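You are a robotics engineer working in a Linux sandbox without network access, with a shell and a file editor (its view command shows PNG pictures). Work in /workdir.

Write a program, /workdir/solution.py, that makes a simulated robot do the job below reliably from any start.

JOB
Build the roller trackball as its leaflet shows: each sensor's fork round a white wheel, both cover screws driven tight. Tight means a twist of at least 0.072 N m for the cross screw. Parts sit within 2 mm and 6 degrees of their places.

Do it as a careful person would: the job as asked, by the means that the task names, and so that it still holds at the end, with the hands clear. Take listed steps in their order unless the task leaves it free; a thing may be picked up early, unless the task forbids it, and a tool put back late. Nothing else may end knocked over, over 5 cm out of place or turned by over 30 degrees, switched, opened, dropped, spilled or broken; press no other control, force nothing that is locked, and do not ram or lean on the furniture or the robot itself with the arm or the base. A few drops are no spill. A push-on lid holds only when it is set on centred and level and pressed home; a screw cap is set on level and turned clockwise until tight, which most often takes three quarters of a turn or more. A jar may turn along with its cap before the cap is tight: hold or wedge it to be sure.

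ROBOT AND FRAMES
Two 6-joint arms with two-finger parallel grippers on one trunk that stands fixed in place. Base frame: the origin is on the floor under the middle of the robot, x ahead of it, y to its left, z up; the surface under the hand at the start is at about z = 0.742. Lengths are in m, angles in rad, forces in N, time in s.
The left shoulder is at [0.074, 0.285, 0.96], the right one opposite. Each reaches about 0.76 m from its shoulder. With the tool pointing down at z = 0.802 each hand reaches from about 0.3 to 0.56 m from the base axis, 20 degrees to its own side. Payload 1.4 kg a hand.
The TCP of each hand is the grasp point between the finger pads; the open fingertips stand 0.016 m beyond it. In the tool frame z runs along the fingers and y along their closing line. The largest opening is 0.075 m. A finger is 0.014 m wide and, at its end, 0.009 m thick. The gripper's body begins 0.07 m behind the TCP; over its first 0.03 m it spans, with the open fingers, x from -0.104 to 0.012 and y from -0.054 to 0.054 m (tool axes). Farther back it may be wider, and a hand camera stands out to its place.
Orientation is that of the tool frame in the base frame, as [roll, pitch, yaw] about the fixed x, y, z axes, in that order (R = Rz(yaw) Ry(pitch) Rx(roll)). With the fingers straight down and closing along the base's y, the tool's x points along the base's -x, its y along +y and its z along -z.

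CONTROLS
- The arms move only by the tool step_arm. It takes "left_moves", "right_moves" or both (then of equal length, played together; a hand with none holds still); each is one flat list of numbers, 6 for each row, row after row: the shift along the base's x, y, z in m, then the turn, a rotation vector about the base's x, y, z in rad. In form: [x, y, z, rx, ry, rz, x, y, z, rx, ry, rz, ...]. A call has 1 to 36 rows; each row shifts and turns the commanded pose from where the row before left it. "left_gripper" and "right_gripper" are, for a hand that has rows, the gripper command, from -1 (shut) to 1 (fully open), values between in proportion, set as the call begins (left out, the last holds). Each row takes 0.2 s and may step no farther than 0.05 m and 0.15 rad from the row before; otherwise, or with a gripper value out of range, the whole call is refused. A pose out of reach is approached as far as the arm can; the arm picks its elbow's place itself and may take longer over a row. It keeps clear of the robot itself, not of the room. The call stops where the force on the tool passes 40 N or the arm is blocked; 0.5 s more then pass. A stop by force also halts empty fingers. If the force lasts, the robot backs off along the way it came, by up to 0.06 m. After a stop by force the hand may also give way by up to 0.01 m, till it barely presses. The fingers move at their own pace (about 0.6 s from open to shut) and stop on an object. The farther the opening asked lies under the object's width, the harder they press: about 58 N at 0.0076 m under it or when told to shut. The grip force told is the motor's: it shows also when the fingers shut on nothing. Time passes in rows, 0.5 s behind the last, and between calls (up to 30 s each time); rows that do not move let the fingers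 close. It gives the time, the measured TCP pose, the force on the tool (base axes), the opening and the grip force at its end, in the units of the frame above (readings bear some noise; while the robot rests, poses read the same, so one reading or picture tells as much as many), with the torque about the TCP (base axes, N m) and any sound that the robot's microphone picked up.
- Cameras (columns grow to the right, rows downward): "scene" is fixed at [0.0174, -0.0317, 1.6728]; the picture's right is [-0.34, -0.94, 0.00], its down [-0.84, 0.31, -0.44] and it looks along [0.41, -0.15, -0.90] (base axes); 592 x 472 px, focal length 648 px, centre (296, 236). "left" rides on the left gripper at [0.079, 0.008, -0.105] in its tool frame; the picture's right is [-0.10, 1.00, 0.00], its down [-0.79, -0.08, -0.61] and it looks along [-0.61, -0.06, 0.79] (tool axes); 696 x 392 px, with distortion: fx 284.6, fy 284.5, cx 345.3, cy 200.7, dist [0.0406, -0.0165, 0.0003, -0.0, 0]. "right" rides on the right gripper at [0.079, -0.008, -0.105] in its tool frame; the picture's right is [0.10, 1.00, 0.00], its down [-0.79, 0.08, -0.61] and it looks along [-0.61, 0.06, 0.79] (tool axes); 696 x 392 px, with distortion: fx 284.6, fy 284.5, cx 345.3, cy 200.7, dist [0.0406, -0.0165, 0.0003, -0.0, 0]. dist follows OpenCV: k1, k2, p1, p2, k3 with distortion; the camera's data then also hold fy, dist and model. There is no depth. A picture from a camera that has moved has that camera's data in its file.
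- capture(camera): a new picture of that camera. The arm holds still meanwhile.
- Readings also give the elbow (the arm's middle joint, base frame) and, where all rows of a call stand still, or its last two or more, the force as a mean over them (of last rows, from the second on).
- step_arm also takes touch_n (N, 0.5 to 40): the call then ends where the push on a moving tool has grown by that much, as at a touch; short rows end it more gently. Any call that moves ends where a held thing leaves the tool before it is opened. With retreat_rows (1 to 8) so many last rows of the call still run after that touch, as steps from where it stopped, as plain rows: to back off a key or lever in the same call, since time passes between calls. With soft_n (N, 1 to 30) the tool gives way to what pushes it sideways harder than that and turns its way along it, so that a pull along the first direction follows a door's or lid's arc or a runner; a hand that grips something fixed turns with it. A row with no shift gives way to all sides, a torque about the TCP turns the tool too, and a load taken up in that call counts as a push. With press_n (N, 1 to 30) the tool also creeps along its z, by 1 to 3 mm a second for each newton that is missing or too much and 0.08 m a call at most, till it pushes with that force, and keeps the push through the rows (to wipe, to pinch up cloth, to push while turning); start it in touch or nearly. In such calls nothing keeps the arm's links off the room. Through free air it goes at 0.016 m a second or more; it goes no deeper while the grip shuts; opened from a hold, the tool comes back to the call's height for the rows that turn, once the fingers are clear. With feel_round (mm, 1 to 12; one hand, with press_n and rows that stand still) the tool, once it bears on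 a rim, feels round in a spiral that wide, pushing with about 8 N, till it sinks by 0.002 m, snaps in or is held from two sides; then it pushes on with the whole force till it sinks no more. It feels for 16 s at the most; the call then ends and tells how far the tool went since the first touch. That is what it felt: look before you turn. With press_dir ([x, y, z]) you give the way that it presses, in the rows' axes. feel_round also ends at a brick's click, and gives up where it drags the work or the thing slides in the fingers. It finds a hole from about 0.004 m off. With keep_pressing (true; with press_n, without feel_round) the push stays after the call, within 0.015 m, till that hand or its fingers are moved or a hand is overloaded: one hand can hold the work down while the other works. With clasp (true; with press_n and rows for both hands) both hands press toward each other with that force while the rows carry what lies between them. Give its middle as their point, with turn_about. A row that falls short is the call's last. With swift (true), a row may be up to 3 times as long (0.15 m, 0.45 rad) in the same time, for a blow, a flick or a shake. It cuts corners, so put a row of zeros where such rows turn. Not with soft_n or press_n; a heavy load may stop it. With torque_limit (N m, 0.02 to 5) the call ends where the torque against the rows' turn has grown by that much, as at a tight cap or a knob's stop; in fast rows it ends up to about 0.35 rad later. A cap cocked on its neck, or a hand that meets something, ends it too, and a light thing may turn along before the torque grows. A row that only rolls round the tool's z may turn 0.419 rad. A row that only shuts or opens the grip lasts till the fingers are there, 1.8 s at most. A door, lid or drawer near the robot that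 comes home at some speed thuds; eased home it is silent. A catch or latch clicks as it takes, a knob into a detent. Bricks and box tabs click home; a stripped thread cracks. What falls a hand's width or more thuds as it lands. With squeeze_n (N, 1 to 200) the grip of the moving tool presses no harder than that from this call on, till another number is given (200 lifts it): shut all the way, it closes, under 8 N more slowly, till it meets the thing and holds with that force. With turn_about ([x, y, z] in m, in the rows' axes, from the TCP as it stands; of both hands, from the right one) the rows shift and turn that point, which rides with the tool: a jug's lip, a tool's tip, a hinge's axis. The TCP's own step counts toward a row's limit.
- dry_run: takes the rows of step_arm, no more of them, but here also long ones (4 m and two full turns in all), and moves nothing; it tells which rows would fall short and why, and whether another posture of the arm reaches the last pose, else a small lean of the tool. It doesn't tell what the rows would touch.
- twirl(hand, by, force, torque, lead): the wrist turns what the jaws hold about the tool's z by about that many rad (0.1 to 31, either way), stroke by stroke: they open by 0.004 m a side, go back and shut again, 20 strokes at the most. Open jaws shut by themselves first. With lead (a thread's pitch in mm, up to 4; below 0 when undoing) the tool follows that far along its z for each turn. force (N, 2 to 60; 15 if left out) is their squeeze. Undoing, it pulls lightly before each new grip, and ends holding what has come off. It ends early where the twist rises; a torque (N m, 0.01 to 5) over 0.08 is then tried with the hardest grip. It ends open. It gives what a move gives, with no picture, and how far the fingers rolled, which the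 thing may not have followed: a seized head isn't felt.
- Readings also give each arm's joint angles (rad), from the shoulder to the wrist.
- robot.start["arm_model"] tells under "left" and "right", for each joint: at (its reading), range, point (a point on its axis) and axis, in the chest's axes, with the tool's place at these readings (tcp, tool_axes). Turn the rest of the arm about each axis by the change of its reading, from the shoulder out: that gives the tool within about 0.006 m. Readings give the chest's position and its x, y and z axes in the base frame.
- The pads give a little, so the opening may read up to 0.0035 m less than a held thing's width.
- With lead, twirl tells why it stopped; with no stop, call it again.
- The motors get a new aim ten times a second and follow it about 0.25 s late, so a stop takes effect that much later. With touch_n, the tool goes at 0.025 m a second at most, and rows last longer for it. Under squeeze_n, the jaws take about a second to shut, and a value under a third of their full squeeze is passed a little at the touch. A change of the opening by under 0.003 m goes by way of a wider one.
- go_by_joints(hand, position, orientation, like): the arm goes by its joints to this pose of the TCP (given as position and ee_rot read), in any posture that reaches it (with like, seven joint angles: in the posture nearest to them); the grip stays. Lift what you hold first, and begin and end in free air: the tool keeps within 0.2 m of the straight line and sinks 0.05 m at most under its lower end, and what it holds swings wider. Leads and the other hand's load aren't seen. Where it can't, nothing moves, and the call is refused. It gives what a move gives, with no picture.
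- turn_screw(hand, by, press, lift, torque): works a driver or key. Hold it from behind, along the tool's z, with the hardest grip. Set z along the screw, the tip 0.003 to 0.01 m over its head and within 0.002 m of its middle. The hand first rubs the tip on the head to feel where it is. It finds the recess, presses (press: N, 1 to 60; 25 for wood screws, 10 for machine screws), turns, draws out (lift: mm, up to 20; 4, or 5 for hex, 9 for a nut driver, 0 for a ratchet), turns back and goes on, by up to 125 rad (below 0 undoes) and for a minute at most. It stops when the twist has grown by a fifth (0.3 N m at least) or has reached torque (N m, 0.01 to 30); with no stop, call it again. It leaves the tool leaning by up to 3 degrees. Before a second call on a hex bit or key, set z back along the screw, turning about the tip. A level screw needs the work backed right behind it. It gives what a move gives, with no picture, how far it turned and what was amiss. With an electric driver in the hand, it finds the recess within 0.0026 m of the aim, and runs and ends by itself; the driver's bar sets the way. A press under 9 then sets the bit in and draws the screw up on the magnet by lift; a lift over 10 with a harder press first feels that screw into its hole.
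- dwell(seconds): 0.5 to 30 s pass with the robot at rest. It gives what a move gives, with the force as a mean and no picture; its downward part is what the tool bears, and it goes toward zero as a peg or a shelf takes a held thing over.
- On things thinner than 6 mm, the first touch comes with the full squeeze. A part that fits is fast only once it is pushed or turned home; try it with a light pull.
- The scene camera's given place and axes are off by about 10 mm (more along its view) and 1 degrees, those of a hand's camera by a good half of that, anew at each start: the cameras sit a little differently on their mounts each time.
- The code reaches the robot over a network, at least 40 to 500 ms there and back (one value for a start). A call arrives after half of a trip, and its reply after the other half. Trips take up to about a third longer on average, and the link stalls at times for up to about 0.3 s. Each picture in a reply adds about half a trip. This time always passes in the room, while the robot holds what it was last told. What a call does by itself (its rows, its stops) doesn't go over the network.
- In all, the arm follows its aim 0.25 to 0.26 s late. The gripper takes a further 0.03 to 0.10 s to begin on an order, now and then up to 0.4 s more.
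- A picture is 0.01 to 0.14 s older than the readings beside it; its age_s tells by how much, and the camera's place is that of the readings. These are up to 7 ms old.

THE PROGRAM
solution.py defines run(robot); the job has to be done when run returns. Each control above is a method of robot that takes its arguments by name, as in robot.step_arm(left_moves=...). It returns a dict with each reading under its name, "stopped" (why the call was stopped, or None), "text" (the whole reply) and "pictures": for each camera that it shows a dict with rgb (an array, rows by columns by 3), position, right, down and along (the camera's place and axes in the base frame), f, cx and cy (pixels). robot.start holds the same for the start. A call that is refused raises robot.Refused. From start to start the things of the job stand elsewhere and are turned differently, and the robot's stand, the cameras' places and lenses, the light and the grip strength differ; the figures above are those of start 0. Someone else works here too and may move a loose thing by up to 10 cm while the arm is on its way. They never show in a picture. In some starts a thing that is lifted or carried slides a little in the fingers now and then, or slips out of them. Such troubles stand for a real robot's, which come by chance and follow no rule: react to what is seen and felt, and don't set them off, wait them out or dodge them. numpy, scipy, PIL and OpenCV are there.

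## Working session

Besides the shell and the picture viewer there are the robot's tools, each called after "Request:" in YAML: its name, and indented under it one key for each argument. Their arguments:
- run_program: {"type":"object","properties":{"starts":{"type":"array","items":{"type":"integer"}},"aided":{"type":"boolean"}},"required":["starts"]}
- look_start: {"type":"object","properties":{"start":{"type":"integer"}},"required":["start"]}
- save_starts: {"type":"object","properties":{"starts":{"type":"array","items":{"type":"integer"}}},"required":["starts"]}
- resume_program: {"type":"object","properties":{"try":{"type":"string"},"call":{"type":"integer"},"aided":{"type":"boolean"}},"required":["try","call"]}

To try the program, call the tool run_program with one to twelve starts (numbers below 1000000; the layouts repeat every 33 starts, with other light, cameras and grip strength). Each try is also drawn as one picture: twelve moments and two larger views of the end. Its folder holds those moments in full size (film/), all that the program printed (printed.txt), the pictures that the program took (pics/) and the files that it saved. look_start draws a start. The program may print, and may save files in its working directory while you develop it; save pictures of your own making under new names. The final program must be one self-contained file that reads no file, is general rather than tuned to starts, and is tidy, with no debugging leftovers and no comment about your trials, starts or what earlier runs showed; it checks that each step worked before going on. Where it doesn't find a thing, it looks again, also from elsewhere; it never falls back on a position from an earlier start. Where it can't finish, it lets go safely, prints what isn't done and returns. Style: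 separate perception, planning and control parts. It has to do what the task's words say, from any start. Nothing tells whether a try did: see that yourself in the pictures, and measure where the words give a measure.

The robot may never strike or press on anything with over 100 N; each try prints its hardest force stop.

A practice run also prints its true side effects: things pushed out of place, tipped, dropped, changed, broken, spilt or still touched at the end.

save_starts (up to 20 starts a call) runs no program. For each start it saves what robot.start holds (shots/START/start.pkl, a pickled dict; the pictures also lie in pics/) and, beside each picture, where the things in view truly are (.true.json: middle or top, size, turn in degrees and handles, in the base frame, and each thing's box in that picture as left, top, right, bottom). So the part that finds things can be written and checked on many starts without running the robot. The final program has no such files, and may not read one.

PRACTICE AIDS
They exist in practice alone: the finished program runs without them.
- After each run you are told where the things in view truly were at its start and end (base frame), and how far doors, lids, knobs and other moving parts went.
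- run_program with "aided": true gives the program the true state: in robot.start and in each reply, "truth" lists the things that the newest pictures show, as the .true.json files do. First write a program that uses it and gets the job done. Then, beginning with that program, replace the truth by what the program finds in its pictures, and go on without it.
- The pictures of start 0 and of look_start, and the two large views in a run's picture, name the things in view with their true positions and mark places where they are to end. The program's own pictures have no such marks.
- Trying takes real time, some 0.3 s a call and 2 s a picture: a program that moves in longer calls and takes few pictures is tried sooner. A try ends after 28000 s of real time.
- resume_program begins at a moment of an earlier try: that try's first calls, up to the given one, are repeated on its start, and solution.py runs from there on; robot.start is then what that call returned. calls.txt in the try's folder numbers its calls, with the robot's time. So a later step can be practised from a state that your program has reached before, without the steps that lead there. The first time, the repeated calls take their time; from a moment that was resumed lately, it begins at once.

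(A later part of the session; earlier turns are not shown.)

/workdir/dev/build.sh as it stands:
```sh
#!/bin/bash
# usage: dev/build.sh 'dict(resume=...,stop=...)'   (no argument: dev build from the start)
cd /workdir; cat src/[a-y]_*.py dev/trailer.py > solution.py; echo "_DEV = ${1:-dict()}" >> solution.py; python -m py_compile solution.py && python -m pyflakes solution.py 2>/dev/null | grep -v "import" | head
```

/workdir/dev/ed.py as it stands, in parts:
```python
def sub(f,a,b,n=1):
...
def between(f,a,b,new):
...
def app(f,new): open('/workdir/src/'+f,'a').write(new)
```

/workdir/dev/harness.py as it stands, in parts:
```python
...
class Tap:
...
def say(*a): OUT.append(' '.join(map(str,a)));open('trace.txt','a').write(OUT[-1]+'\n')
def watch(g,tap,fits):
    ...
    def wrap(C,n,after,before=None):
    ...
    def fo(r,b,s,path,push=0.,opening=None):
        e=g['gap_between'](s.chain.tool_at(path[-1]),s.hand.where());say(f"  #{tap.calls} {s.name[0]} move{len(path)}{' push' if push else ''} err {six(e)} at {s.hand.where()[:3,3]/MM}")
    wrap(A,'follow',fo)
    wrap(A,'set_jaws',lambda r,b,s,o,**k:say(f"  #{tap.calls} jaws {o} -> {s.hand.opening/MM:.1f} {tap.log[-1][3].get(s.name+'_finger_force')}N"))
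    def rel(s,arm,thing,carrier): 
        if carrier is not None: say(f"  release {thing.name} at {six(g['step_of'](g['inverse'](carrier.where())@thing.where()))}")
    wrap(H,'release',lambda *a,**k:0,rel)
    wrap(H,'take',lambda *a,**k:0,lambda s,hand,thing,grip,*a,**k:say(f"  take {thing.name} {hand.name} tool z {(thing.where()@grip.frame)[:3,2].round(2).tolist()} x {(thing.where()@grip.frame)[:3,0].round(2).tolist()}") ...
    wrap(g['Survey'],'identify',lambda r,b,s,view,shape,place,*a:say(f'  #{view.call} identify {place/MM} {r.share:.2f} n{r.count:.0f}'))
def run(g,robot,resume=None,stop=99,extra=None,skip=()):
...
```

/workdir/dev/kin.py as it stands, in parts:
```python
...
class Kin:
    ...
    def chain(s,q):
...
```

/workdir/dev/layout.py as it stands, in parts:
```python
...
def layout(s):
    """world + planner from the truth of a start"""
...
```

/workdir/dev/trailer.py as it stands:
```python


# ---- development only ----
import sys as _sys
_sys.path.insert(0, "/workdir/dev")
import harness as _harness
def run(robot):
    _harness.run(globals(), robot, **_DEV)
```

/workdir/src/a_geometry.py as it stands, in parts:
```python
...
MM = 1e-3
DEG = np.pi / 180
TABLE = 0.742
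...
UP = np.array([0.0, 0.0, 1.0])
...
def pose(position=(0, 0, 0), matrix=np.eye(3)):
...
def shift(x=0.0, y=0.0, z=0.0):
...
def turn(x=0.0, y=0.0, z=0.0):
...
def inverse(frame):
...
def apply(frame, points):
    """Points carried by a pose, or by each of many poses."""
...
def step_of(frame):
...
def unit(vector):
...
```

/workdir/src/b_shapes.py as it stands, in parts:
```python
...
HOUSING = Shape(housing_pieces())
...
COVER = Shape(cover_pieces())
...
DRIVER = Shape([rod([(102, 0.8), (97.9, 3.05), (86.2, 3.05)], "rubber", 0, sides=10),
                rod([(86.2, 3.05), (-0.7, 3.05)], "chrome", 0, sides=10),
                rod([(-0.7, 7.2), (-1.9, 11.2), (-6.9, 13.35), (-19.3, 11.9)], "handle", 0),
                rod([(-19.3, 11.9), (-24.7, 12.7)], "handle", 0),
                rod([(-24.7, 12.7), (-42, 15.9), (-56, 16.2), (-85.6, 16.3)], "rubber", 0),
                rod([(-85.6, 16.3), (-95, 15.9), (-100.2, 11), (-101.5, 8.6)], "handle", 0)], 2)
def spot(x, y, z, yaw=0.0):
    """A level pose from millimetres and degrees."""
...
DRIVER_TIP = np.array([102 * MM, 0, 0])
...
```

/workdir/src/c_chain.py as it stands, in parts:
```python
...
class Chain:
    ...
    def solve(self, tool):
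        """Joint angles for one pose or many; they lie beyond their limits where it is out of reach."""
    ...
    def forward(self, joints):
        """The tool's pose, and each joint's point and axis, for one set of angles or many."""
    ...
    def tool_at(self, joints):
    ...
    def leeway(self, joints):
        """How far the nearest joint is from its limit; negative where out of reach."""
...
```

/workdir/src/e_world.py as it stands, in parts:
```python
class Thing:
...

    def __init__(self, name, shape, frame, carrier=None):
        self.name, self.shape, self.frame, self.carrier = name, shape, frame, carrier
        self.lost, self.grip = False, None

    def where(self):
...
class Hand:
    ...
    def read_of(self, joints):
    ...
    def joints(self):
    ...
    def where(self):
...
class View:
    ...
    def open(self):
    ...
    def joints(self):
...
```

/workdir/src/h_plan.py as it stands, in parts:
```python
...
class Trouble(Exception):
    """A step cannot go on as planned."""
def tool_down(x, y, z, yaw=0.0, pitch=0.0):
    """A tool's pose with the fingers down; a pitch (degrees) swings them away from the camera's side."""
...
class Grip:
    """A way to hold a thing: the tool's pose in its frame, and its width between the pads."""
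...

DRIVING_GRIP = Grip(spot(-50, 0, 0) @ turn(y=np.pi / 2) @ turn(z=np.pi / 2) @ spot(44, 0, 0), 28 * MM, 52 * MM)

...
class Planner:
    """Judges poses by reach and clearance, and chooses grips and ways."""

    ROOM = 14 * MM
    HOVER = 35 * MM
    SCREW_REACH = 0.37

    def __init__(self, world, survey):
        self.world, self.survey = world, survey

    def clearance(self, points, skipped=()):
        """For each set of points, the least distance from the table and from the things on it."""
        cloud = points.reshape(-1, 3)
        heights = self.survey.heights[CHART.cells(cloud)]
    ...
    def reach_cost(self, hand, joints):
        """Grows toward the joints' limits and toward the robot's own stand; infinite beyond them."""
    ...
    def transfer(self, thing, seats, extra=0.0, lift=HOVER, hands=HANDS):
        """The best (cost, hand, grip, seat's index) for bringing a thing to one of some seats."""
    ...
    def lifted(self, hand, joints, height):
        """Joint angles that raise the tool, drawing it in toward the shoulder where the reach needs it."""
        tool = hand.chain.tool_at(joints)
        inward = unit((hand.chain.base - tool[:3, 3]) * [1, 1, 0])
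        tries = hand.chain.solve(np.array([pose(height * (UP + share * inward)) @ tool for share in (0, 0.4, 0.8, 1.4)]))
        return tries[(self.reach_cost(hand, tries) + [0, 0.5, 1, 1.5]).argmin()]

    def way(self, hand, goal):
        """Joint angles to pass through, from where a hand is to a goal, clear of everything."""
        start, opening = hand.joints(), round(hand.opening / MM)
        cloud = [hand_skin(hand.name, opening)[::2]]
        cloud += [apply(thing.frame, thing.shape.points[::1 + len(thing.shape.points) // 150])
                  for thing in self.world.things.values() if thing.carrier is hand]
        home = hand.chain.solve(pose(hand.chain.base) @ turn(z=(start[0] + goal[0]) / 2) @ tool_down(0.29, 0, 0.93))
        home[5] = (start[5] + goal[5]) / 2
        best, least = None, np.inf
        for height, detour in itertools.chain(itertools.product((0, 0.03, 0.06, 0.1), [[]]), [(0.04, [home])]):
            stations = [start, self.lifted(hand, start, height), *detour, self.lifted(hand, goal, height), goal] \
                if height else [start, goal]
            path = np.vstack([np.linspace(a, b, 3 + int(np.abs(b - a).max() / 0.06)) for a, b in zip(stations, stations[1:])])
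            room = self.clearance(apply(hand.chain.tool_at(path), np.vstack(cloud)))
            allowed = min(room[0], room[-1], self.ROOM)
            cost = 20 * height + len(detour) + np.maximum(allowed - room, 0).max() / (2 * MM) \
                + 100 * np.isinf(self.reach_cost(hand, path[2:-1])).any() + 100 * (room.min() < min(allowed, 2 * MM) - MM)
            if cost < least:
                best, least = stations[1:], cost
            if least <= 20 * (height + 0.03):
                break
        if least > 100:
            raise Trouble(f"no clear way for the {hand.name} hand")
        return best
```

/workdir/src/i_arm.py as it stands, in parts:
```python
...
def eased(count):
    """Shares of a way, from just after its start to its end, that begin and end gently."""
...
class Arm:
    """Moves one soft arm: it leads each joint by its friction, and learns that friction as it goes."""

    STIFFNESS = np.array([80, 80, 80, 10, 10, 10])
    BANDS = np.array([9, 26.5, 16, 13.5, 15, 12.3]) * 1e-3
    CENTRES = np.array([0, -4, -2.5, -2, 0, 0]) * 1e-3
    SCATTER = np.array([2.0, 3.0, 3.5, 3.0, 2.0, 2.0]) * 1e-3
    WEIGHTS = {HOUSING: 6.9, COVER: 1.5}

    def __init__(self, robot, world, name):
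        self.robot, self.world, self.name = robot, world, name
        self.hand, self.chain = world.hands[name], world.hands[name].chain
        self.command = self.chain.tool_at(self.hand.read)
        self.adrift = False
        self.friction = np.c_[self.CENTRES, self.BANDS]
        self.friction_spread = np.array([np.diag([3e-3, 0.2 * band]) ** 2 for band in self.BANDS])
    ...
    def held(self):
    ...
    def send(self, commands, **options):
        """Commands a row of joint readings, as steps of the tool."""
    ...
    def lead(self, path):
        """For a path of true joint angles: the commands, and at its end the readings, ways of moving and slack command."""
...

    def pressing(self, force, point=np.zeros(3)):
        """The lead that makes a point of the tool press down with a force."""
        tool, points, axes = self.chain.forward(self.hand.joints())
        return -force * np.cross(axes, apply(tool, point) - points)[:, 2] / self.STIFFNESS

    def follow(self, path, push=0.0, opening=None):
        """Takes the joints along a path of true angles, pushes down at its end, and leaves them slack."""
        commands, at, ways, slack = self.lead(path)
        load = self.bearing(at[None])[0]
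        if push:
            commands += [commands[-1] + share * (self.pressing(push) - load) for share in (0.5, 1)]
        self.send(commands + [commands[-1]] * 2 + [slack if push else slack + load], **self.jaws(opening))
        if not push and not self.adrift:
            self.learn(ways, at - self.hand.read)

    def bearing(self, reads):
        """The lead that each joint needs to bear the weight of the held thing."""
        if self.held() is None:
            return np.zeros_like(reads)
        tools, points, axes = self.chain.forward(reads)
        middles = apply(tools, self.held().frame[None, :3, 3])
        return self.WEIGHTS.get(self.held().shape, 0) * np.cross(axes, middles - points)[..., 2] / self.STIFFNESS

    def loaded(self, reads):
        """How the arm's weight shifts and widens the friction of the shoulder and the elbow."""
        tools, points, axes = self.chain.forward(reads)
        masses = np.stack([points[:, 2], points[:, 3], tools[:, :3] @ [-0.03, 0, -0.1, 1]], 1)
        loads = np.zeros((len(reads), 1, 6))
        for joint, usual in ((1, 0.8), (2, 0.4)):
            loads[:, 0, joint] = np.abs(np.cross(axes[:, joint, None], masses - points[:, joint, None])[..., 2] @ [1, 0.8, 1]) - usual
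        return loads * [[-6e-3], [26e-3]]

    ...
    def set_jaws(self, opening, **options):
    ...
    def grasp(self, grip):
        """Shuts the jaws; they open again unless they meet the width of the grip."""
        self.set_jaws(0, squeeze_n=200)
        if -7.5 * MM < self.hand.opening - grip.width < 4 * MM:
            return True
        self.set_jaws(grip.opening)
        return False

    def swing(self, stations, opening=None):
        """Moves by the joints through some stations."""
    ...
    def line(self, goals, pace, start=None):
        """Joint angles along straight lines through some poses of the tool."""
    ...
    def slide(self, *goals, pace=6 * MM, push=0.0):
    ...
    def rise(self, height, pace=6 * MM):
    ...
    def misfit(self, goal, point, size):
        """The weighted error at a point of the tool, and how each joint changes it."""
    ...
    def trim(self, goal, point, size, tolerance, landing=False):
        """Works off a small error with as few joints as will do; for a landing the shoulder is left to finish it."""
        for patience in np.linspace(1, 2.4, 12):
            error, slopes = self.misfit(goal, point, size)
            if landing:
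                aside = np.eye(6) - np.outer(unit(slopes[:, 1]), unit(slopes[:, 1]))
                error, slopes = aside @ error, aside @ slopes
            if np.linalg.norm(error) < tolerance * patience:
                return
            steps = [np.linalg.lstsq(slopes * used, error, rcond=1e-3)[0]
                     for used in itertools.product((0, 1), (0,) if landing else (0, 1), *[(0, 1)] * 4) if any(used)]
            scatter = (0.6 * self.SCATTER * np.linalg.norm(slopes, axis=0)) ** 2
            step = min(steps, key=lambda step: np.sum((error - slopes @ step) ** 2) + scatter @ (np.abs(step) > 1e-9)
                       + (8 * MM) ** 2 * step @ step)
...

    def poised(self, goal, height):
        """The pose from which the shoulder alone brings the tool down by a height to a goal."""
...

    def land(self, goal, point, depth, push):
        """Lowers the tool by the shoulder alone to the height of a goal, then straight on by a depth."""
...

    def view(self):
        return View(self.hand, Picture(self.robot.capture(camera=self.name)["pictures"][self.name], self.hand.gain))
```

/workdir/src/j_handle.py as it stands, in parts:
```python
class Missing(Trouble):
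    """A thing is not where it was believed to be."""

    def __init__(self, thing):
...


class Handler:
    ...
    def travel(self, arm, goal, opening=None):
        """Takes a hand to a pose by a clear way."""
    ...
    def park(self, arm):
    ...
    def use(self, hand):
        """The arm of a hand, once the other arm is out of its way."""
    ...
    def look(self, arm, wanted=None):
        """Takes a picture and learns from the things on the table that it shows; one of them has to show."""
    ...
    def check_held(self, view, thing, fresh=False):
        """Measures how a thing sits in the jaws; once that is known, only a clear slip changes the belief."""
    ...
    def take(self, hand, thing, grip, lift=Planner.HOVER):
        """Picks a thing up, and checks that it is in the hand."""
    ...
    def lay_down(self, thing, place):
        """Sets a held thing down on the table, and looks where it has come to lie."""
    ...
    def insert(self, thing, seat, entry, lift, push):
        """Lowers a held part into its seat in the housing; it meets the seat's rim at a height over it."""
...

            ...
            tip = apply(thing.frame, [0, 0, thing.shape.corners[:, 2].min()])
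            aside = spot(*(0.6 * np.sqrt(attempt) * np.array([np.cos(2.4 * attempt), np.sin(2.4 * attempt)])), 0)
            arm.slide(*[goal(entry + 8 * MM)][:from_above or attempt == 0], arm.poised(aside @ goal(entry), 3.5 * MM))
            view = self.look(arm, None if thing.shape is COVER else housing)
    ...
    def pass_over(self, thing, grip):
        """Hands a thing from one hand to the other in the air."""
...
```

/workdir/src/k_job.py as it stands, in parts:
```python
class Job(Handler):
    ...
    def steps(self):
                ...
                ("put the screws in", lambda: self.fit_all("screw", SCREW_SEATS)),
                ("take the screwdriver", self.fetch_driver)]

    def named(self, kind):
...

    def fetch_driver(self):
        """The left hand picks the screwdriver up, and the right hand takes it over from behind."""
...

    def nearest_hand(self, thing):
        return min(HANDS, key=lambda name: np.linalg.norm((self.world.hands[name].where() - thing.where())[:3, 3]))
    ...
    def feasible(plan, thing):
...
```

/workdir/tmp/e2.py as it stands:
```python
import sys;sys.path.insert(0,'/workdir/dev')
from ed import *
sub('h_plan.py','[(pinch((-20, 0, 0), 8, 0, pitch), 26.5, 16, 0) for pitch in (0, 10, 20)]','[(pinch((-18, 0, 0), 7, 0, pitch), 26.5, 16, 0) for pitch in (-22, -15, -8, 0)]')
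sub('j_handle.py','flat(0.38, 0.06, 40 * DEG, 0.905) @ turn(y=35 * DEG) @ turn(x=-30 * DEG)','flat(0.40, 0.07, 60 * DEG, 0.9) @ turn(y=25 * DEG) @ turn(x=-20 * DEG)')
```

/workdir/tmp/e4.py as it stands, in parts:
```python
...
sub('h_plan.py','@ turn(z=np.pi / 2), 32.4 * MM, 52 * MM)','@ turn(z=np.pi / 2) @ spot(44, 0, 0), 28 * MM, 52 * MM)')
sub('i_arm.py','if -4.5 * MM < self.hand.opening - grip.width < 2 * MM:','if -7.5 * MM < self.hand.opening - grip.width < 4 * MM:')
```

```bash
cd /workdir && cat dev/ed.py && cat > tmp/e1.py <<'EOF'
import sys;sys.path.insert(0,'dev')
from ed import *
f='src/i_arm.py'
sub(f,'WEIGHTS = {HOUSING: 6.9, COVER: 1.5}','WEIGHTS = {HOUSING: 6.9, COVER: 1.5, DRIVER: 1.0}')
between(f,'    def pressing(self','    def follow(self','''    def pressing(self, force, joints, point=np.zeros(3)):
        """The lead that makes a point of the tool press down with a force, at one set of joint angles or many."""
        tools, points, axes = self.chain.forward(joints)
        return -force * np.cross(axes, apply(tools, point[None]) - points)[..., 2] / self.STIFFNESS

''')
sub(f,'''        load = self.bearing(at[None])[0]
''','''        load = self.bearing(at)
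''')
sub(f,'(self.pressing(push) - load)','(self.pressing(push, at) - load)')
between(f,'        if self.held() is None:','    def loaded(self','''        thing = self.held()
        return self.pressing(-self.WEIGHTS.get(thing.shape, 0), reads, thing.frame[:3, 3]) if thing else np.zeros_like(reads)

''')
sub(f,'-7.5 * MM < self.hand.opening - grip.width < 4 * MM','-4.5 * MM < self.hand.opening - grip.width < 2 * MM')
sub(f,'''                aside = np.eye(6) - np.outer(unit(slopes[:, 1]), unit(slopes[:, 1]))
                error, slopes = aside @ error, aside @ slopes
''','''                along = np.outer(unit(slopes[:, 1]), unit(slopes[:, 1]))
                error, slopes = error - along @ error, slopes - 0.85 * along @ slopes
''')
between(f,'    def land(self','    def view(self','''    def dip(self, goal, point):
        """Joint angles by which the shoulder alone takes a point of the tool to its height at a goal."""
        error, slopes = self.misfit(goal, point, 0)
        return [self.hand.joints() + np.eye(6)[1] * share * error[2] / slopes[2, 1] for share in (*eased(5), 1)]

    def land(self, goal, point, depth, push):
        """Lowers the tool by the shoulder alone to the height of a goal, then straight on by a depth."""
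        path = self.dip(goal, point)
        rim = self.chain.tool_at(path[-1])
        self.follow(path + self.line([shift(z=-depth) @ rim], 1.5 * MM, rim), push)

    def half_turn(self, point, force, pitch):
        """The commands that press a point of the tool down, then take the tool half a turn round it along a thread."""
        start = shift(z=-0.5 * MM) @ self.hand.where() @ pose(point)
        path = self.chain.solve(np.array([shift(z=-pitch * angle / (2 * np.pi)) @ start @ turn(z=angle) @ pose(-point)
                                          for angle in np.r_[0, 0, np.linspace(0, np.pi, 25)]]))
        return self.lead(path)[0] + self.pressing(force, path, point) * np.r_[0.5, np.ones(len(path) - 1)][:, None]

''')
f='src/h_plan.py'
sub(f,'@ spot(44, 0, 0), 28 * MM, 52 * MM)','@ spot(27, 0, 0), 30.5 * MM, 52 * MM)')
sub(f,'SCREW_REACH = 0.37','SCREW_REACH = 0.4')
between(f,'        tries = hand.chain.solve(np.array([pose(height','    def way(self','''        ways = [(1, 0), (1, 0.4), (1, 0.8), (1, 1.4), (0.5, 0.7), (0.5, 1.4), (0.2, 0.6), (0, 0)]
        tries = hand.chain.solve(np.array([pose(height * (up * UP + share * inward)) @ tool for up, share in ways]))
        return tries[(np.minimum(self.reach_cost(hand, tries), 50) + [0, 0.5, 1, 1.5, 4, 5, 8, 12]
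                      + 100 * (hand.chain.leeway(hand.read_of(tries)) < 0)).argmin()]

    def driving(self, hand, tip, place):
        """The upright pose of the tool, at the start of half a turn, that has a held driver's tip at a place."""
        outward = place - hand.chain.base
        return pose(place) @ tool_down(0, 0, 0, np.arctan2(outward[1], outward[0]) / DEG + 90) @ pose(-tip)

''')
sub(f,'''        start, opening = hand.joints(), round(hand.opening / MM)
''','''        if hand.chain.leeway(hand.read_of(goal)) < -0.02:
            raise Trouble(f"the {hand.name} hand cannot reach that far")
        start, opening = hand.joints(), round(hand.opening / MM)
''')
f='src/j_handle.py'
sub(f,'''            aside = spot(*(0.6 * np.sqrt(attempt) * np.array([np.cos(2.4 * attempt), np.sin(2.4 * attempt)])), 0)
''','''            aside = pose(spiral(attempt, 0.6 * MM))
''')
sub(f,'''class Missing(Trouble):''','''def spiral(attempt, spacing):
    """Where to aim, beside the believed place, after some attempts that have missed."""
    return spacing * np.sqrt(attempt) * np.array([np.cos(2.4 * attempt), np.sin(2.4 * attempt), 0])


class Missing(Trouble):''')
app(f,'''

class Screwing:
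    """Drives one screw with the held screwdriver, half a turn at a stroke, until the wrist's roll lags behind its command."""

    RECESS, PITCH, PRESS = 3 * MM, 0.8 * MM, 7.0
    RISING_LAG, TIGHT_LAG = 0.028, 0.042
    NEARLY_SEATED = 50.5 * MM

    def __init__(self, handler, screw):
        self.handler, self.screw, self.driver = handler, screw, handler.things["driver"]
        self.arm = handler.use(self.driver.carrier)

    def tip(self):
        return apply(self.driver.frame, DRIVER_TIP)

    def offset(self):
        """Where the tip is, from the bottom of the screw's recess."""
        return apply(self.driver.where(), DRIVER_TIP) - self.screw.where()[:3, 3] + self.RECESS * UP

    def goal(self, height, misses=0):
        place = self.screw.where()[:3, 3] + spiral(misses, 0.7 * MM) + height * UP
        return self.handler.planner.driving(self.arm.hand, self.tip(), place)

    def run(self):
        arm, housing, misses = self.arm, self.screw.carrier, 0
        self.handler.travel(arm, self.goal(0.02))
        self.handler.check_held(self.handler.look(arm, housing), self.driver, fresh=True)
        arm.slide(arm.poised(self.goal(0), 3 * MM))
        for stroke in range(45):
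            view = self.handler.look(arm, housing) if misses or stroke == 0 else arm.view()
            self.handler.check_held(view, self.driver, fresh=stroke == 0)
            arm.trim(self.goal(-0.5 * MM, misses), self.tip(), 0.02, 0.45 * MM, landing=True)
            engaged, tight = self.stroke()
            misses = 0 if engaged else misses + 1
            if tight or misses > 11:
                break
            self.go_back(engaged, misses)
        arm.rise(0.02)
        if not tight:
            raise Trouble(f"the {self.screw.name} does not come tight")

    def stroke(self):
        """Sets the bit in and turns it; returns whether it sat in the recess, and whether the screw came tight."""
        arm = self.arm
        arm.send(arm.lead(arm.dip(self.goal(-self.RECESS - 0.5 * MM), self.tip()))[0])
        commands = arm.half_turn(self.tip(), self.PRESS, self.PITCH)
        arm.send(commands[:3])
        start, done, lag = self.offset(), 3, 0.0
        while done < len(commands) and lag < self.TIGHT_LAG and self.offset()[2] > -2.5 * MM:
            rows = commands[done:done + (4 if lag < self.RISING_LAG else 1)]
            arm.send([*rows, rows[-1]])
            done, lag = done + len(rows), rows[-1][5] - arm.hand.read[5]
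        end = self.offset()
        arm.follow([arm.hand.joints()])
        engaged = -1.8 * MM < end[2] < 1.2 * MM and np.linalg.norm(start[:2]) < 3 * MM > np.linalg.norm((end - start)[:2])
        if engaged:
            self.screw.frame = pose(self.screw.carrier.where()[:3, :3].T @ np.r_[start[:2], (end[2] - self.PITCH / 2) / 2]) @ self.screw.frame
        elif end[2] > 0:
            self.screw.frame = shift(z=-0.3 * MM) @ self.screw.frame
        return engaged, engaged and lag >= self.TIGHT_LAG and self.screw.frame[2, 3] < self.NEARLY_SEATED

    def go_back(self, engaged, misses):
        """Draws the bit out and turns it back."""
        arm = self.arm
        if engaged:
            arm.follow(arm.dip(self.goal(3 * MM), self.tip()))
            arm.swing([np.where([1, 0, 0, 0, 0, 1], arm.chain.solve(self.goal(0)), arm.hand.joints())])
        else:
            arm.rise(self.RECESS + 6 * MM - self.offset()[2])
            arm.swing([arm.chain.solve(self.goal(6 * MM))])
            arm.slide(arm.poised(self.goal(0, misses), 3 * MM))
''')
f='src/k_job.py'
sub(f,'''("take the screwdriver", self.fetch_driver)]''','''("drive the screws tight", self.drive_screws),
                ("put the screwdriver back", self.return_driver),
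                ("take the hands clear", self.withdraw)]''')
between(f,'    def fetch_driver(self','    def nearest_hand','''    def drive_screws(self):
        """The left hand picks the screwdriver up, and the right hand takes it over from behind and turns it."""
        driver = self.things["driver"]
        if driver.carrier is None:
            self.driver_place = driver.where()
            _, hand, self.driver_grip, _ = self.feasible(self.planner.transfer(driver, [self.MEETING], lift=0, hands=["left"]), driver)
            self.take(hand, driver, self.driver_grip)
        if driver.carrier.name == "left":
            self.pass_over(driver, DRIVING_GRIP)
        for screw in self.named("screw"):
            if not screw.tight:
                Screwing(self, screw).run()
                screw.tight = True

    def return_driver(self):
        driver = self.things["driver"]
        if driver.carrier.name == "right":
            self.pass_over(driver, self.driver_grip)
        self.lay_down(driver, self.driver_place)

    def withdraw(self):
        for arm in self.arms.values():
            self.park(arm)

''')
f='src/e_world.py'
sub(f,'''    def __init__(self, name, shape, frame, carrier=None):
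        self.name, self.shape, self.frame, self.carrier = name, shape, frame, carrier
        self.lost, self.grip = False, None
''','''    lost, tight, grip = False, False, None

    def __init__(self, name, shape, frame, carrier=None):
        self.name, self.shape, self.frame, self.carrier = name, shape, frame, carrier
''')
f='dev/harness.py'
sub(f,"    wrap(g['Survey'],'identify'","""    S=g['Screwing']
    def st(r,b,s):
        L=[x for x in tap.log if x[0]>b[0]];T=[t for t in L[-1][3].get('truth',[]) if 'screw' in t['name'] and 'driver' not in t['name']]
        say(f"  #{tap.calls} STROKE {r} aimed {b[1]/MM} "+' '.join(sent[b[2]:])+f" head {s.screw.frame[:3,3]/MM} open {s.arm.hand.opening/MM:.1f} "+str([(t['centre'][2],t['yaw']) for t in T]))
        cur.clear()
    sent=[];cur=[]
    wrap(S,'stroke',st,lambda s:(cur.append(s),(tap.calls,s.offset(),len(sent)))[1])
    wrap(A,'send',lambda r,b,s,c,**k:sent.append(f"{(c[-1][5]-s.hand.read[5])*1e3:.0f}"+str(cur[0].offset()/MM).replace('  ',' ')) if cur else 0)
    wrap(g['Survey'],'identify'""")
EOF
python tmp/e1.py && dev/build.sh 'dict(resume="/workdir/runs/027_start4/ck_8_94.pkl")'; grep -n "def \|^class" src/i_arm.py | head -40; cat tmp/t32.py | head -40
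```

```text
def sub(f,a,b,n=1):
    f='/workdir/src/'+f if '/' not in f else f
    s=open(f).read();assert s.count(a)==n,(f,a,s.count(a));open(f,'w').write(s.replace(a,b))
def between(f,a,b,new):
    f='/workdir/src/'+f if '/' not in f else f
    s=open(f).read();i=s.index(a);j=s.index(b,i) if b else len(s);open(f,'w').write(s[:i]+new+s[j:])
def app(f,new): open('/workdir/src/'+f,'a').write(new)
5:def eased(count):
10:class Arm:
19:    def __init__(self, robot, world, name):
27:    def call(self, control, **arguments):
34:    def held(self):
37:    def let_drift(self):
41:    def send(self, commands, **options):
56:    def lead(self, path):
66:    def pressing(self, force, joints, point=np.zeros(3)):
71:    def follow(self, path, push=0.0, opening=None):
81:    def bearing(self, reads):
86:    def loaded(self, reads):
95:    def learn(self, ways, lags):
105:    def jaws(self, opening):
108:    def set_jaws(self, opening, **options):
111:    def grasp(self, grip):
119:    def swing(self, stations, opening=None):
129:    def line(self, goals, pace, start=None):
141:    def slide(self, *goals, pace=6 * MM, push=0.0):
144:    def rise(self, height, pace=6 * MM):
147:    def resync(self):
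155:    def misfit(self, goal, point, size):
161:    def trim(self, goal, point, size, tolerance, landing=False):
177:    def poised(self, goal, height):
183:    def dip(self, goal, point):
188:    def land(self, goal, point, depth, push):
194:    def half_turn(self, point, force, pitch):
201:    def view(self):
import sys;sys.path.insert(0,'/workdir/dev')
from layout import *
W,S,P=layout(0);L,R=W.hands['left'],W.hands['right'];M=Handler.MEETING
GR=DRIVING_GRIP.frame
rs=apply(GR,hand_skin('right',52))
for g in grips_of(DRIVER):
    ls=apply(g.frame,hand_skin('left',42))
    print(cKDTree(ls).query(rs)[0].min()*1e3, P.reach_cost(L,L.chain.solve(np.array([M@g.frame@shift(z=-b) for b in (0,.06)]))), L.chain.solve(M@g.frame).round(2))
print(P.reach_cost(R,R.chain.solve(np.array([M@GR@shift(z=-b) for b in (0,.05,.1)]))))
for n in range(33):
    W,S,P=layout(n)
    if 'driver' in W.things: print(n,round(P.transfer(W.things['driver'],[M],lift=0,hands=['left'])[0],1),end='; ')Traceback (most recent call last):
  File "/workdir/tmp/e1.py", line 73, in <module>
    app(f,'''
    ~~~^^^^^^
    
    
    ...<69 lines>...
                arm.slide(arm.poised(self.goal(0, misses), 3 * MM))
                ^^^^^^^^^^^^^^^^^^^^^^^^^^^^^^^^^^^^^^^^^^^^^^^^^^^
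    ''')
    ^^^^
  File "/workdir/dev/ed.py", line 7, in app
    def app(f,new): open('/workdir/src/'+f,'a').write(new)
                    ~~~~^^^^^^^^^^^^^^^^^^^^^^^
FileNotFoundError: [Errno 2] No such file or directory: '/workdir/src/src/j_handle.py'
```

```bash
cd /workdir && sed -i "s|def app(f,new): open('/workdir/src/'+f,'a').write(new)|def app(f,new): open('/workdir/src/'+f if '/' not in f else f,'a').write(new)|" dev/ed.py && python - <<'EOF'
s=open('tmp/e1.py').read()
i=s.index("app(f,'''")
open('tmp/e2.py','w').write("import sys;sys.path.insert(0,'dev')\nfrom ed import *\nf='src/j_handle.py'\n"+s[i:])
EOF
python tmp/e2.py && dev/build.sh 'dict(resume="/workdir/runs/027_start4/ck_8_94.pkl")'; OMP_NUM_THREADS=1 python tmp/t32.py
```

```text
17.588610289849647 [0. 0.] [0.23 0.5  1.85 0.63 0.69 1.36]
15.187071335445575 [0. 0.] [0.26 0.43 1.88 0.61 0.82 1.43]
12.54117670627758 [0. 0.] [0.3  0.37 1.9  0.6  0.95 1.48]
9.07660301116129 [0. 0.] [0.35 0.32 1.91 0.61 1.1  1.54]
[0. 0. 0.]
0 3.2; 1 4.1; 2 1.6; 3 4.4; 5 1.6; 6 1.6; 7 1.6; 8 1.7; 9 1.7; 10 3.2; 11 1.6; 12 3.3; 14 1.6; 15 1.6; 16 3.5; 17 1.6; 18 1.6; 20 1.6; 21 2.3; 22 5.0; 23 1.6; 24 4.2; 25 1.6; 26 3.2; 27 1.6; 28 3.2; 29 1.6; 30 1.6; 31 1.6; 32 1.6; 
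```

Request:
resume_program:
  try: "027_start4"
  call: 94
  aided: true

```text
start 4: the program ran to its end; ended at 296 s after 22 calls; force stops 0; side effects: tb driver is still touched; picture: runs/032_start4/film.png
truly, at the start (base frame, m): trackball housing middle [0.375, -0.088, 0.762], turned 4.0 degrees; encoder roller middle [0.512, 0.114, 0.76], turned -86.0 degrees; encoder roller middle [0.515, 0.063, 0.76], turned -86.0 degrees; brass idler roller middle [0.513, 0.012, 0.76], turned -86.0 degrees; optical fork sensor middle [0.269, -0.303, 0.756], turned 30.0 degrees; optical fork sensor middle [0.515, -0.226, 0.756], turned 1.0 degrees; red ball middle [0.554, -0.054, 0.775], turned 94.0 degrees; trackball cover middle [0.381, -0.235, 0.757], turned -92.0 degrees; cross screw middle [0.488, -0.037, 0.758], turned 94.0 degrees; cross screw middle [0.491, -0.078, 0.758], turned 94.0 degrees; red plug middle [0.303, 0.181, 0.748], turned -90.0 degrees; green plug middle [0.258, 0.181, 0.748], turned -90.0 degrees; blue plug middle [0.348, 0.181, 0.748], turned -90.0 degrees; white trackball middle [0.311, -0.368, 0.76], turned 123.0 degrees; yellow plug middle [0.393, 0.181, 0.748], turned -90.0 degrees; yellow parts tray middle [0.311, -0.368, 0.75], turned 123.0 degrees
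truly, at the end (base frame, m): trackball housing middle [0.375, -0.088, 0.762], turned 4.0 degrees; encoder roller middle [0.512, 0.114, 0.76], turned -86.0 degrees; encoder roller middle [0.515, 0.063, 0.76], turned -86.0 degrees; brass idler roller middle [0.513, 0.012, 0.76], turned -86.0 degrees; optical fork sensor middle [0.269, -0.303, 0.756], turned 30.0 degrees; optical fork sensor middle [0.515, -0.226, 0.756], turned 1.0 degrees; red ball middle [0.554, -0.054, 0.775], turned 94.0 degrees; trackball cover middle [0.375, -0.088, 0.779], turned 4.0 degrees; cross screw middle [0.419, -0.126, 0.785], turned -7.0 degrees; cross screw middle [0.331, -0.05, 0.785], turned -174.0 degrees; blue screwdriver middle [0.401, 0.074, 0.903], turned 60.0 degrees; yellow plug middle [0.393, 0.181, 0.748], turned -90.0 degrees; blue plug middle [0.348, 0.181, 0.748], turned -90.0 degrees; roller rest middle [0.524, 0.022, 0.751], turned -86.0 degrees; red plug middle [0.303, 0.181, 0.748], turned -90.0 degrees; green plug middle [0.258, 0.181, 0.748], turned -90.0 degrees
FAILED in 8 drive the screws tight Trouble('the jaws did not close on the driver as expected') call 116
```

```bash
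cd /workdir && cat runs/032_start4/trace.txt | head -50; cat tmp/pics.py
```

```text
== 8 drive the screws tight (call 94, t 0, real 0)
  take driver left tool z [-0.06, -0.01, -1.0] x [-0.98, -0.21, 0.06]
  #95 r move18 err [1.6 1.0 0.4 -0.0 -0.2 0.1] at [ 251.6 -449.   980.4]
  #96 l move19 err [-1.1 -0.1 -1.5 -0.0 0.2 -0.2] at [312.2  27.8 796.8]
  #97 obs housing ok 0.60 n432 [-2.7 -0.8 -0.2 0.0 -0.0 -0.6]
  #97 obs driver ok 0.65 n217 [-0.6 1.0 0.0 0.0 -0.1 0.6]
  #98 l move9 err [0.9 0.1 1.5 0.0 -0.2 0.2] at [313.5  28.8 764.9]
  #99 obs driver ok 0.65 n180 [-0.0 0.3 0.0 0.1 0.0 0.1]
  #100 l move1 err [0.2 -0.2 0.9 -0.1 -0.1 -0.0] at [312.8  28.4 764.3]
  #101 l move1 err [0.4 -0.0 0.2 -0.0 -0.1 0.1] at [312.8  28.4 763.6]
  #102 jaws 0 -> 25.6 50.9N
  #103 l move9 err [0.6 0.4 -1.1 0.0 -0.1 -0.0] at [313.2  29.4 797.6]
  #104 held driver 0.62 n161 | 0.64 n165 -> [-0.1 -0.2 -0.4 -0.1 0.0 -0.2]
  #105 l move10 err [0.7 1.1 -1.0 0.3 -0.1 0.0] at [391.2  60.4 913.7]
  #106 held driver 0.63 n162 | 0.64 n160
  #107 r move23 err [1.4 -0.7 -0.7 -0.1 0.0 -0.5] at [310.3 -38.3 952.6]
  #108 obs driver ok 0.63 n222 [1.1 -2.5 -1.3 0.1 1.0 -0.3]
  #109 r move13 err [-0.5 -1.2 0.2 0.1 0.0 -0.0] at [334.4   5.6 931.3]
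  #110 obs driver ok 0.55 n209 [0.1 1.2 0.9 -0.1 -0.1 0.1]
  #111 r move11 err [1.3 -0.8 -0.6 -0.1 0.2 -0.4] at [356.1  41.3 911.2]
  #112 obs driver ok 0.52 n181 [-0.1 -0.3 0.0 -0.0 0.0 -0.0]
  #113 r move1 err [-0.1 -0.2 0.1 -0.0 0.1 0.0] at [354.8  41.8 911.7]
  #114 jaws 0 -> 25.3 51.2N
  #115 jaws 0.052000000000000005 -> 52.3 0.0N
  #116 r move18 err [1.8 -0.9 -1.9 0.1 -0.3 -0.4] at [311.1 -36.8 952.8]
Traceback (most recent call last):
  File "/workdir/dev/harness.py", line 90, in run
    (job.attempt(name,step) if hasattr(job,'attempt') else step())
                                                           ~~~~^^
  File "solution.py", line 1993, in drive_screws
    self.pass_over(driver, DRIVING_GRIP)
    ~~~~~~~~~~~~~~^^^^^^^^^^^^^^^^^^^^^^
  File "solution.py", line 1794, in pass_over
    raise Trouble(f"the jaws did not close on the {thing.name} as expected")
<run_path>.Trouble: the jaws did not close on the driver as expected

import sys,pickle,cv2,numpy as np
run=sys.argv[1];cs=[int(c) for c in sys.argv[2].split(',')];sc=float(sys.argv[3]) if len(sys.argv)>3 else 1
roi=[int(v) for v in sys.argv[4].split(',')] if len(sys.argv)>4 else None
S,L=pickle.load(open(f'/workdir/runs/{run}/log.pkl','rb'));ims=[]
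for c,n,k,r in L:
    if c in cs and n=='capture':
        for p in r['pictures'].values():
            im=cv2.imdecode(p['rgb'],1)[...,::-1]
            if roi: im=im[roi[1]:roi[3],roi[0]:roi[2]]
            im=cv2.resize((255*(im/255.)**.75).astype(np.uint8),None,fx=sc,fy=sc,interpolation=cv2.INTER_CUBIC);cv2.putText(im,f'#{c}',(2,14),0,.5,(0,255,255),1);ims.append(im)
h=max(i.shape[0] for i in ims);w=max(i.shape[1] for i in ims);cols=max(1,min(len(ims),1500//w));rows=-(-len(ims)//cols);M=np.zeros((rows*h,cols*w,3),np.uint8)
for k,i in enumerate(ims): M[k//cols*h:k//cols*h+i.shape[0],k%cols*w:k%cols*w+i.shape[1]]=i
cv2.imwrite('/workdir/tmp/v.png',M)
```

```bash
cd /workdir && cat > tmp/x_probe.py <<'EOF'
R=job.arms['right'];L=job.arms['left']
def probe(grip):
    T0=R.hand.where()
    for x in (0,-8,-12,-16,-20,-24,-28,-32,-36,-40,-44,-48,-52):
        G=T0@spot(-27-x,0,0)
        R.slide(G);R.trim(G,np.zeros(3),.06,.6*MM)
        a=R.hand.where();b=L.hand.where();o=[]
        for s in (5,20,200):
            R.set_jaws(0,squeeze_n=s);R.set_jaws(None);o.append(f"{R.hand.opening/MM:.1f} ({tap.log[-1][3]['right_finger_force']}N) dR {step_of(inverse(a)@R.hand.where())[:3]/MM} dL {a[:3,:3].T@(L.hand.where()-b)[:3,3]/MM}")
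        print(x,(inverse(a)@T0)[0,3]/MM-27,' | '.join(o))
        R.set_jaws(.052)
    raise Trouble('probed')
R.grasp=probe
try: job.drive_screws()
finally: del R.grasp
EOF
dev/build.sh 'dict(resume="/workdir/runs/027_start4/ck_8_94.pkl",stop=8,extra="/workdir/tmp/x_probe.py")'
```

```text
(no output)
```

Request:
resume_program:
  try: "027_start4"
  call: 94

```text
start 4: the program ran to its end; ended at 506 s after 170 calls; force stops 0; side effects: tb driver is still touched; picture: runs/033_start4/film.png
truly, at the start (base frame, m): trackball housing middle [0.375, -0.088, 0.762], turned 4.0 degrees; encoder roller middle [0.512, 0.114, 0.76], turned -86.0 degrees; encoder roller middle [0.515, 0.063, 0.76], turned -86.0 degrees; brass idler roller middle [0.513, 0.012, 0.76], turned -86.0 degrees; optical fork sensor middle [0.269, -0.303, 0.756], turned 30.0 degrees; optical fork sensor middle [0.515, -0.226, 0.756], turned 1.0 degrees; red ball middle [0.554, -0.054, 0.775], turned 94.0 degrees; trackball cover middle [0.381, -0.235, 0.757], turned -92.0 degrees; cross screw middle [0.488, -0.037, 0.758], turned 94.0 degrees; cross screw middle [0.491, -0.078, 0.758], turned 94.0 degrees; red plug middle [0.303, 0.181, 0.748], turned -90.0 degrees; green plug middle [0.258, 0.181, 0.748], turned -90.0 degrees; blue plug middle [0.348, 0.181, 0.748], turned -90.0 degrees; white trackball middle [0.311, -0.368, 0.76], turned 123.0 degrees; yellow plug middle [0.393, 0.181, 0.748], turned -90.0 degrees; yellow parts tray middle [0.311, -0.368, 0.75], turned 123.0 degrees
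truly, at the end (base frame, m): trackball housing middle [0.375, -0.088, 0.762], turned 4.0 degrees; encoder roller middle [0.512, 0.114, 0.76], turned -86.0 degrees; encoder roller middle [0.515, 0.063, 0.76], turned -86.0 degrees; brass idler roller middle [0.513, 0.012, 0.76], turned -86.0 degrees; optical fork sensor middle [0.515, -0.226, 0.756], turned 1.0 degrees; red ball middle [0.554, -0.054, 0.775], turned 94.0 degrees; trackball cover middle [0.375, -0.088, 0.779], turned 4.0 degrees; blue screwdriver middle [0.402, 0.074, 0.907], turned 61.0 degrees; yellow plug middle [0.393, 0.181, 0.748], turned -90.0 degrees; blue plug middle [0.348, 0.181, 0.748], turned -90.0 degrees; red plug middle [0.303, 0.181, 0.748], turned -90.0 degrees; roller rest middle [0.524, 0.022, 0.751], turned -86.0 degrees; green plug middle [0.258, 0.181, 0.748], turned -90.0 degrees; trackball leaflet middle [0.726, -0.109, 0.875], turned -88.0 degrees; white trackball middle [0.311, -0.368, 0.76], turned 123.0 degrees; yellow parts tray middle [0.311, -0.368, 0.75], turned 123.0 degrees
0 -0.05694193900515998 29.6 (8.2N) dR [-0.1 -0.4  0.2] dL [-0.   0.1 -0. ] | 29.0 (19.3N) dR [-0.5 -0.6 -0. ] dL [-0.   0.1 -0. ] | 28.5 (48.7N) dR [-0.  -0.3  0.1] dL [-0.   0.1 -0. ]
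-8 -7.705043815300659 29.2 (6.3N) dR [-0.  -0.3  0.1] dL [-0.1  0.1  0. ] | 29.0 (18.3N) dR [-0.1 -0.3  0.1] dL [-0.2  0.2 -0. ] | 28.7 (49.6N) dR [-0.2 -0.3  0.1] dL [-0.3  0.2 -0. ]
-12 -12.231586950828575 28.5 (5.9N) dR [ 0.2 -0.1  0.1] dL [-0.   0.1 -0. ] | 27.9 (19.3N) dR [ 0.1 -0.2  0.1] dL [-0.1  0.2 -0.1] | 27.7 (49.1N) dR [-0.1 -0.2  0. ] dL [-0.1  0.2 -0.1]
-16 -16.22384610419556 26.6 (4.8N) dR [ 0.  -0.4 -0. ] dL [ 0.1  0.  -0. ] | 26.3 (17.3N) dR [-0.4 -0.5  0.1] dL [ 0.1  0.1 -0.1] | 25.7 (48.2N) dR [-0.2 -0.4  0.1] dL [-0.   0.1 -0. ]
-20 -19.472403214928576 25.6 (4.9N) dR [0.  0.2 0.1] dL [-0.   0.1 -0. ] | 25.3 (19.5N) dR [0.1 0.3 0.1] dL [-0.1  0.1  0. ] | 25.5 (49.8N) dR [0.  0.3 0.2] dL [-0.2  0.2  0. ]
-24 -23.99166748669277 25.7 (6.1N) dR [-0.1 -0.1  0.1] dL [-0.4  0.2  0. ] | 25.4 (20.1N) dR [-0.5 -0.3 -0. ] dL [-0.4  0.2  0. ] | 25.2 (49.6N) dR [-0.1  0.   0.1] dL [-0.5  0.3  0. ]
-28 -27.96361731072758 25.4 (6.6N) dR [-0.3  0.4  0.1] dL [-0.1  0.1  0. ] | 25.4 (20.3N) dR [0.2 0.7 0.3] dL [-0.1  0.1  0. ] | 25.5 (49.6N) dR [-0.2  0.6  0.1] dL [-0.2  0.2 -0. ]
-32 -32.354660069758935 25.6 (6.5N) dR [-0.5  0.1  0.1] dL [-0.1  0.1  0. ] | 25.3 (19.7N) dR [0.2 0.5 0.2] dL [-0.1  0.1  0. ] | 25.2 (49.8N) dR [0.3 0.6 0.5] dL [-0.2  0.1  0. ]
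-36 -35.8035863760666 25.5 (5.0N) dR [ 0.1 -0.1  0.2] dL [-0.1  0.  -0.1] | 25.4 (18.9N) dR [0.3 0.1 0.2] dL [-0.2  0.  -0.1] | 24.9 (49.4N) dR [-0.  -0.   0.2] dL [-0.2  0.  -0.1]
-40 -40.23993051924865 25.4 (5.7N) dR [ 0.1 -0.3 -0. ] dL [-0.   0.1 -0. ] | 25.4 (19.2N) dR [ 0.3 -0.2  0. ] dL [-0.   0.1 -0. ] | 25.0 (48.7N) dR [ 0.3 -0.2  0.1] dL [-0.   0.1 -0. ]
-44 -43.58249169656345 25.6 (6.1N) dR [-0.1  0.4  0.1] dL [0. 0. 0.] | 25.7 (19.3N) dR [-0.2  0.4  0.2] dL [-0.1  0.1  0. ] | 24.8 (48.8N) dR [-0.2  0.4  0.2] dL [-0.1  0.1  0. ]
-48 -47.625582189204295 25.6 (8.2N) dR [0.6 0.6 0.1] dL [0. 0. 0.] | 25.6 (18.9N) dR [0.2 0.6 0.1] dL [-0.1 -0.1 -0. ] | 24.9 (49.1N) dR [-0.   0.5  0.1] dL [-0.2  0.  -0.1]
-52 -51.741440904029076 25.7 (7.7N) dR [0.  0.8 0.2] dL [0. 0. 0.] | 25.1 (19.1N) dR [-0.4  0.6  0.1] dL [-0.  -0.1 -0.1] | 25.1 (49.0N) dR [-0.2  0.8  0.2] dL [-0.  -0.1 -0.1]
FAILED in 8 drive the screws tight Trouble('probed') call 264
```

```bash
cd /workdir && cat > tmp/e3.py <<'EOF'
import sys;sys.path.insert(0,'dev')
from ed import *
f='src/i_arm.py'
between(f,'    def half_turn(self','    def view(self','''    def orbit(self, point, angles, pitch=0.0):
        """Joint angles that turn the tool about the line from its wrist to a point, and lower it as along a thread."""
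        start, axis = self.hand.where() @ pose(point), unit(point - self.chain.wrist)
        return self.chain.solve(np.array([shift(z=-pitch * angle / (2 * np.pi)) @ start @ turn(*angle * axis) @ pose(-point)
                                          for angle in angles]))

    def half_turn(self, point, force, pitch):
        """The commands that press a point of the tool down (three rows), then take the tool half a turn round it."""
        path = self.orbit(point, np.r_[0, 0, np.linspace(0, np.pi, 25)], pitch) + [0, 1e-3, 0, 0, 0, 0]
        return self.lead(path)[0] + self.pressing(force, path, point) * np.r_[0.5, np.ones(len(path) - 1)][:, None]

''')
f='src/h_plan.py'
sub(f,'''DRIVING_GRIP = Grip(spot(-50, 0, 0) @ turn(y=np.pi / 2) @ turn(z=np.pi / 2) @ spot(27, 0, 0), 30.5 * MM, 52 * MM)''',
'''# Held aslant like this, the screwdriver points at the wrist, which then stays in place while it turns the screwdriver.
DRIVING_GRIP = Grip(spot(-50, 0, 0) @ turn(y=np.pi / 2) @ turn(z=np.pi / 2) @ turn(y=-14.2 * DEG) @ spot(2, 0, 0), 30 * MM, 52 * MM)''')
between(f,'    def driving(self','    def way(self','''    def driving(self, hand, tip, place):
        """The tool's pose, at the start of half a turn, that has a held driver's tip at a place and the wrist over it."""
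        outward, axis = place - hand.chain.base, unit(tip - hand.chain.wrist)
        upright = tool_down(*place, np.arctan2(outward[1], outward[0]) / DEG + 90)
        return upright @ turn(*np.cross(axis, UP) / np.sinc(np.arccos(axis[2]) / np.pi)) @ pose(-tip)

''')
f='src/j_handle.py'
between(f,'    def go_back(self',None,'''    def go_back(self, engaged, misses):
        """Draws the bit out and turns it back."""
        arm = self.arm
        if engaged:
            arm.follow(arm.dip(self.goal(4 * MM), self.tip()))
        else:
            arm.rise(self.RECESS + 6 * MM - self.offset()[2])
        angle = arm.chain.solve(self.goal(0))[5] - arm.hand.joints()[5]
        path = arm.orbit(self.tip(), angle * eased(int(abs(angle) / 0.17) + 3))
        arm.follow([*path, *([] if engaged else arm.line([arm.poised(self.goal(0, misses), 3 * MM)], 6 * MM, arm.chain.tool_at(path[-1])))])
''')
EOF
python tmp/e3.py; cat > tmp/t33.py <<'EOF'
import sys;sys.path.insert(0,'/workdir/dev')
from layout import *
np.set_printoptions(precision=2,suppress=True,linewidth=200)
W,S,P=layout(0);R=W.hands['right'];C=R.chain
tip=apply(inverse(DRIVING_GRIP.frame),DRIVER_TIP);butt=apply(inverse(DRIVING_GRIP.frame),-DRIVER_TIP)
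print(tip*1e3,butt*1e3,C.wrist*1e3,C.knuckle, np.cross(unit(tip-butt),C.wrist-tip)*1e3)
for r in (.25,.3,.36,.40,.42,.44):
    place=C.base+[r*.8,r*.6,TABLE+.056]
    T=P.driving(R,tip,place);ax=unit(tip-C.wrist)
    Q=C.solve(np.array([T@pose(tip)@turn(*a*ax)@pose(-tip) for a in np.linspace(0,np.pi,7)]))
    print(r,(T[:3,:3]@ax),C.leeway(Q),P.reach_cost(R,Q))
    if r==.36: print(Q)
EOF
OMP_NUM_THREADS=1 python tmp/t33.py; OMP_NUM_THREADS=1 python tmp/t32.py
```

```text
[ 35.29  -0.   147.36] [-14.76   0.   -50.41] [ -44.06   -0.03 -166.23] [-0.    0.07] [ 0.03  0.   -0.01]
0.25 [-0.  0. -1.] [0.32 0.44 0.53 0.56 0.53 0.44 0.32] [0. 0. 0. 0. 0. 0. 0.]
0.3 [-0.  0. -1.] [0.31 0.44 0.54 0.57 0.54 0.44 0.31] [0. 0. 0. 0. 0. 0. 0.]
0.36 [-0.  0. -1.] [0.26 0.4  0.5  0.54 0.5  0.4  0.26] [0.08 0.   0.   0.   0.   0.   0.08]
[[ 0.64  0.34  1.52  1.28  1.32 -1.57]
 [ 0.64  0.3   1.57  1.14  1.36 -1.03]
 [ 0.64  0.28  1.61  1.03  1.45 -0.51]
 [ 0.64  0.27  1.63  1.    1.57  0.  ]
 [ 0.64  0.28  1.61  1.04  1.69  0.51]
 [ 0.64  0.3   1.57  1.14  1.79  1.03]
 [ 0.64  0.34  1.52  1.28  1.82  1.57]]
0.4 [-0.  0. -1.] [0.19 0.34 0.44 0.48 0.44 0.34 0.19] [0.56 0.   0.   0.   0.   0.   0.56]
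0.42 [-0.  0. -1.] [0.14 0.29 0.4  0.44 0.4  0.29 0.14] [1.17 0.   0.   0.   0.   0.   1.17]
0.44 [-0.  0. -1.] [0.07 0.23 0.35 0.39 0.35 0.23 0.07] [2.29 0.19 0.   0.   0.   0.2  2.3 ]
22.73380517645496 [0. 0.] [0.23 0.5  1.85 0.63 0.69 1.36]
20.81970050143189 [0. 0.] [0.26 0.43 1.88 0.61 0.82 1.43]
18.77861977635699 [0. 0.] [0.3  0.37 1.9  0.6  0.95 1.48]
16.298003687860046 [0. 0.] [0.35 0.32 1.91 0.61 1.1  1.54]
[0.   0.   0.01]
0 3.2; 1 4.1; 2 1.6; 3 4.4; 5 1.6; 6 1.6; 7 1.6; 8 1.7; 9 1.7; 10 3.2; 11 1.6; 12 3.3; 14 1.6; 15 1.6; 16 3.5; 17 1.6; 18 1.6; 20 1.6; 21 2.3; 22 5.0; 23 1.6; 24 4.2; 25 1.6; 26 3.2; 27 1.6; 28 3.2; 29 1.6; 30 1.6; 31 1.6; 32 1.6; 
```

```bash
cd /workdir
dev/build.sh 'dict(resume="/workdir/runs/027_start4/ck_8_94.pkl")'
```

```text
(no output)
```

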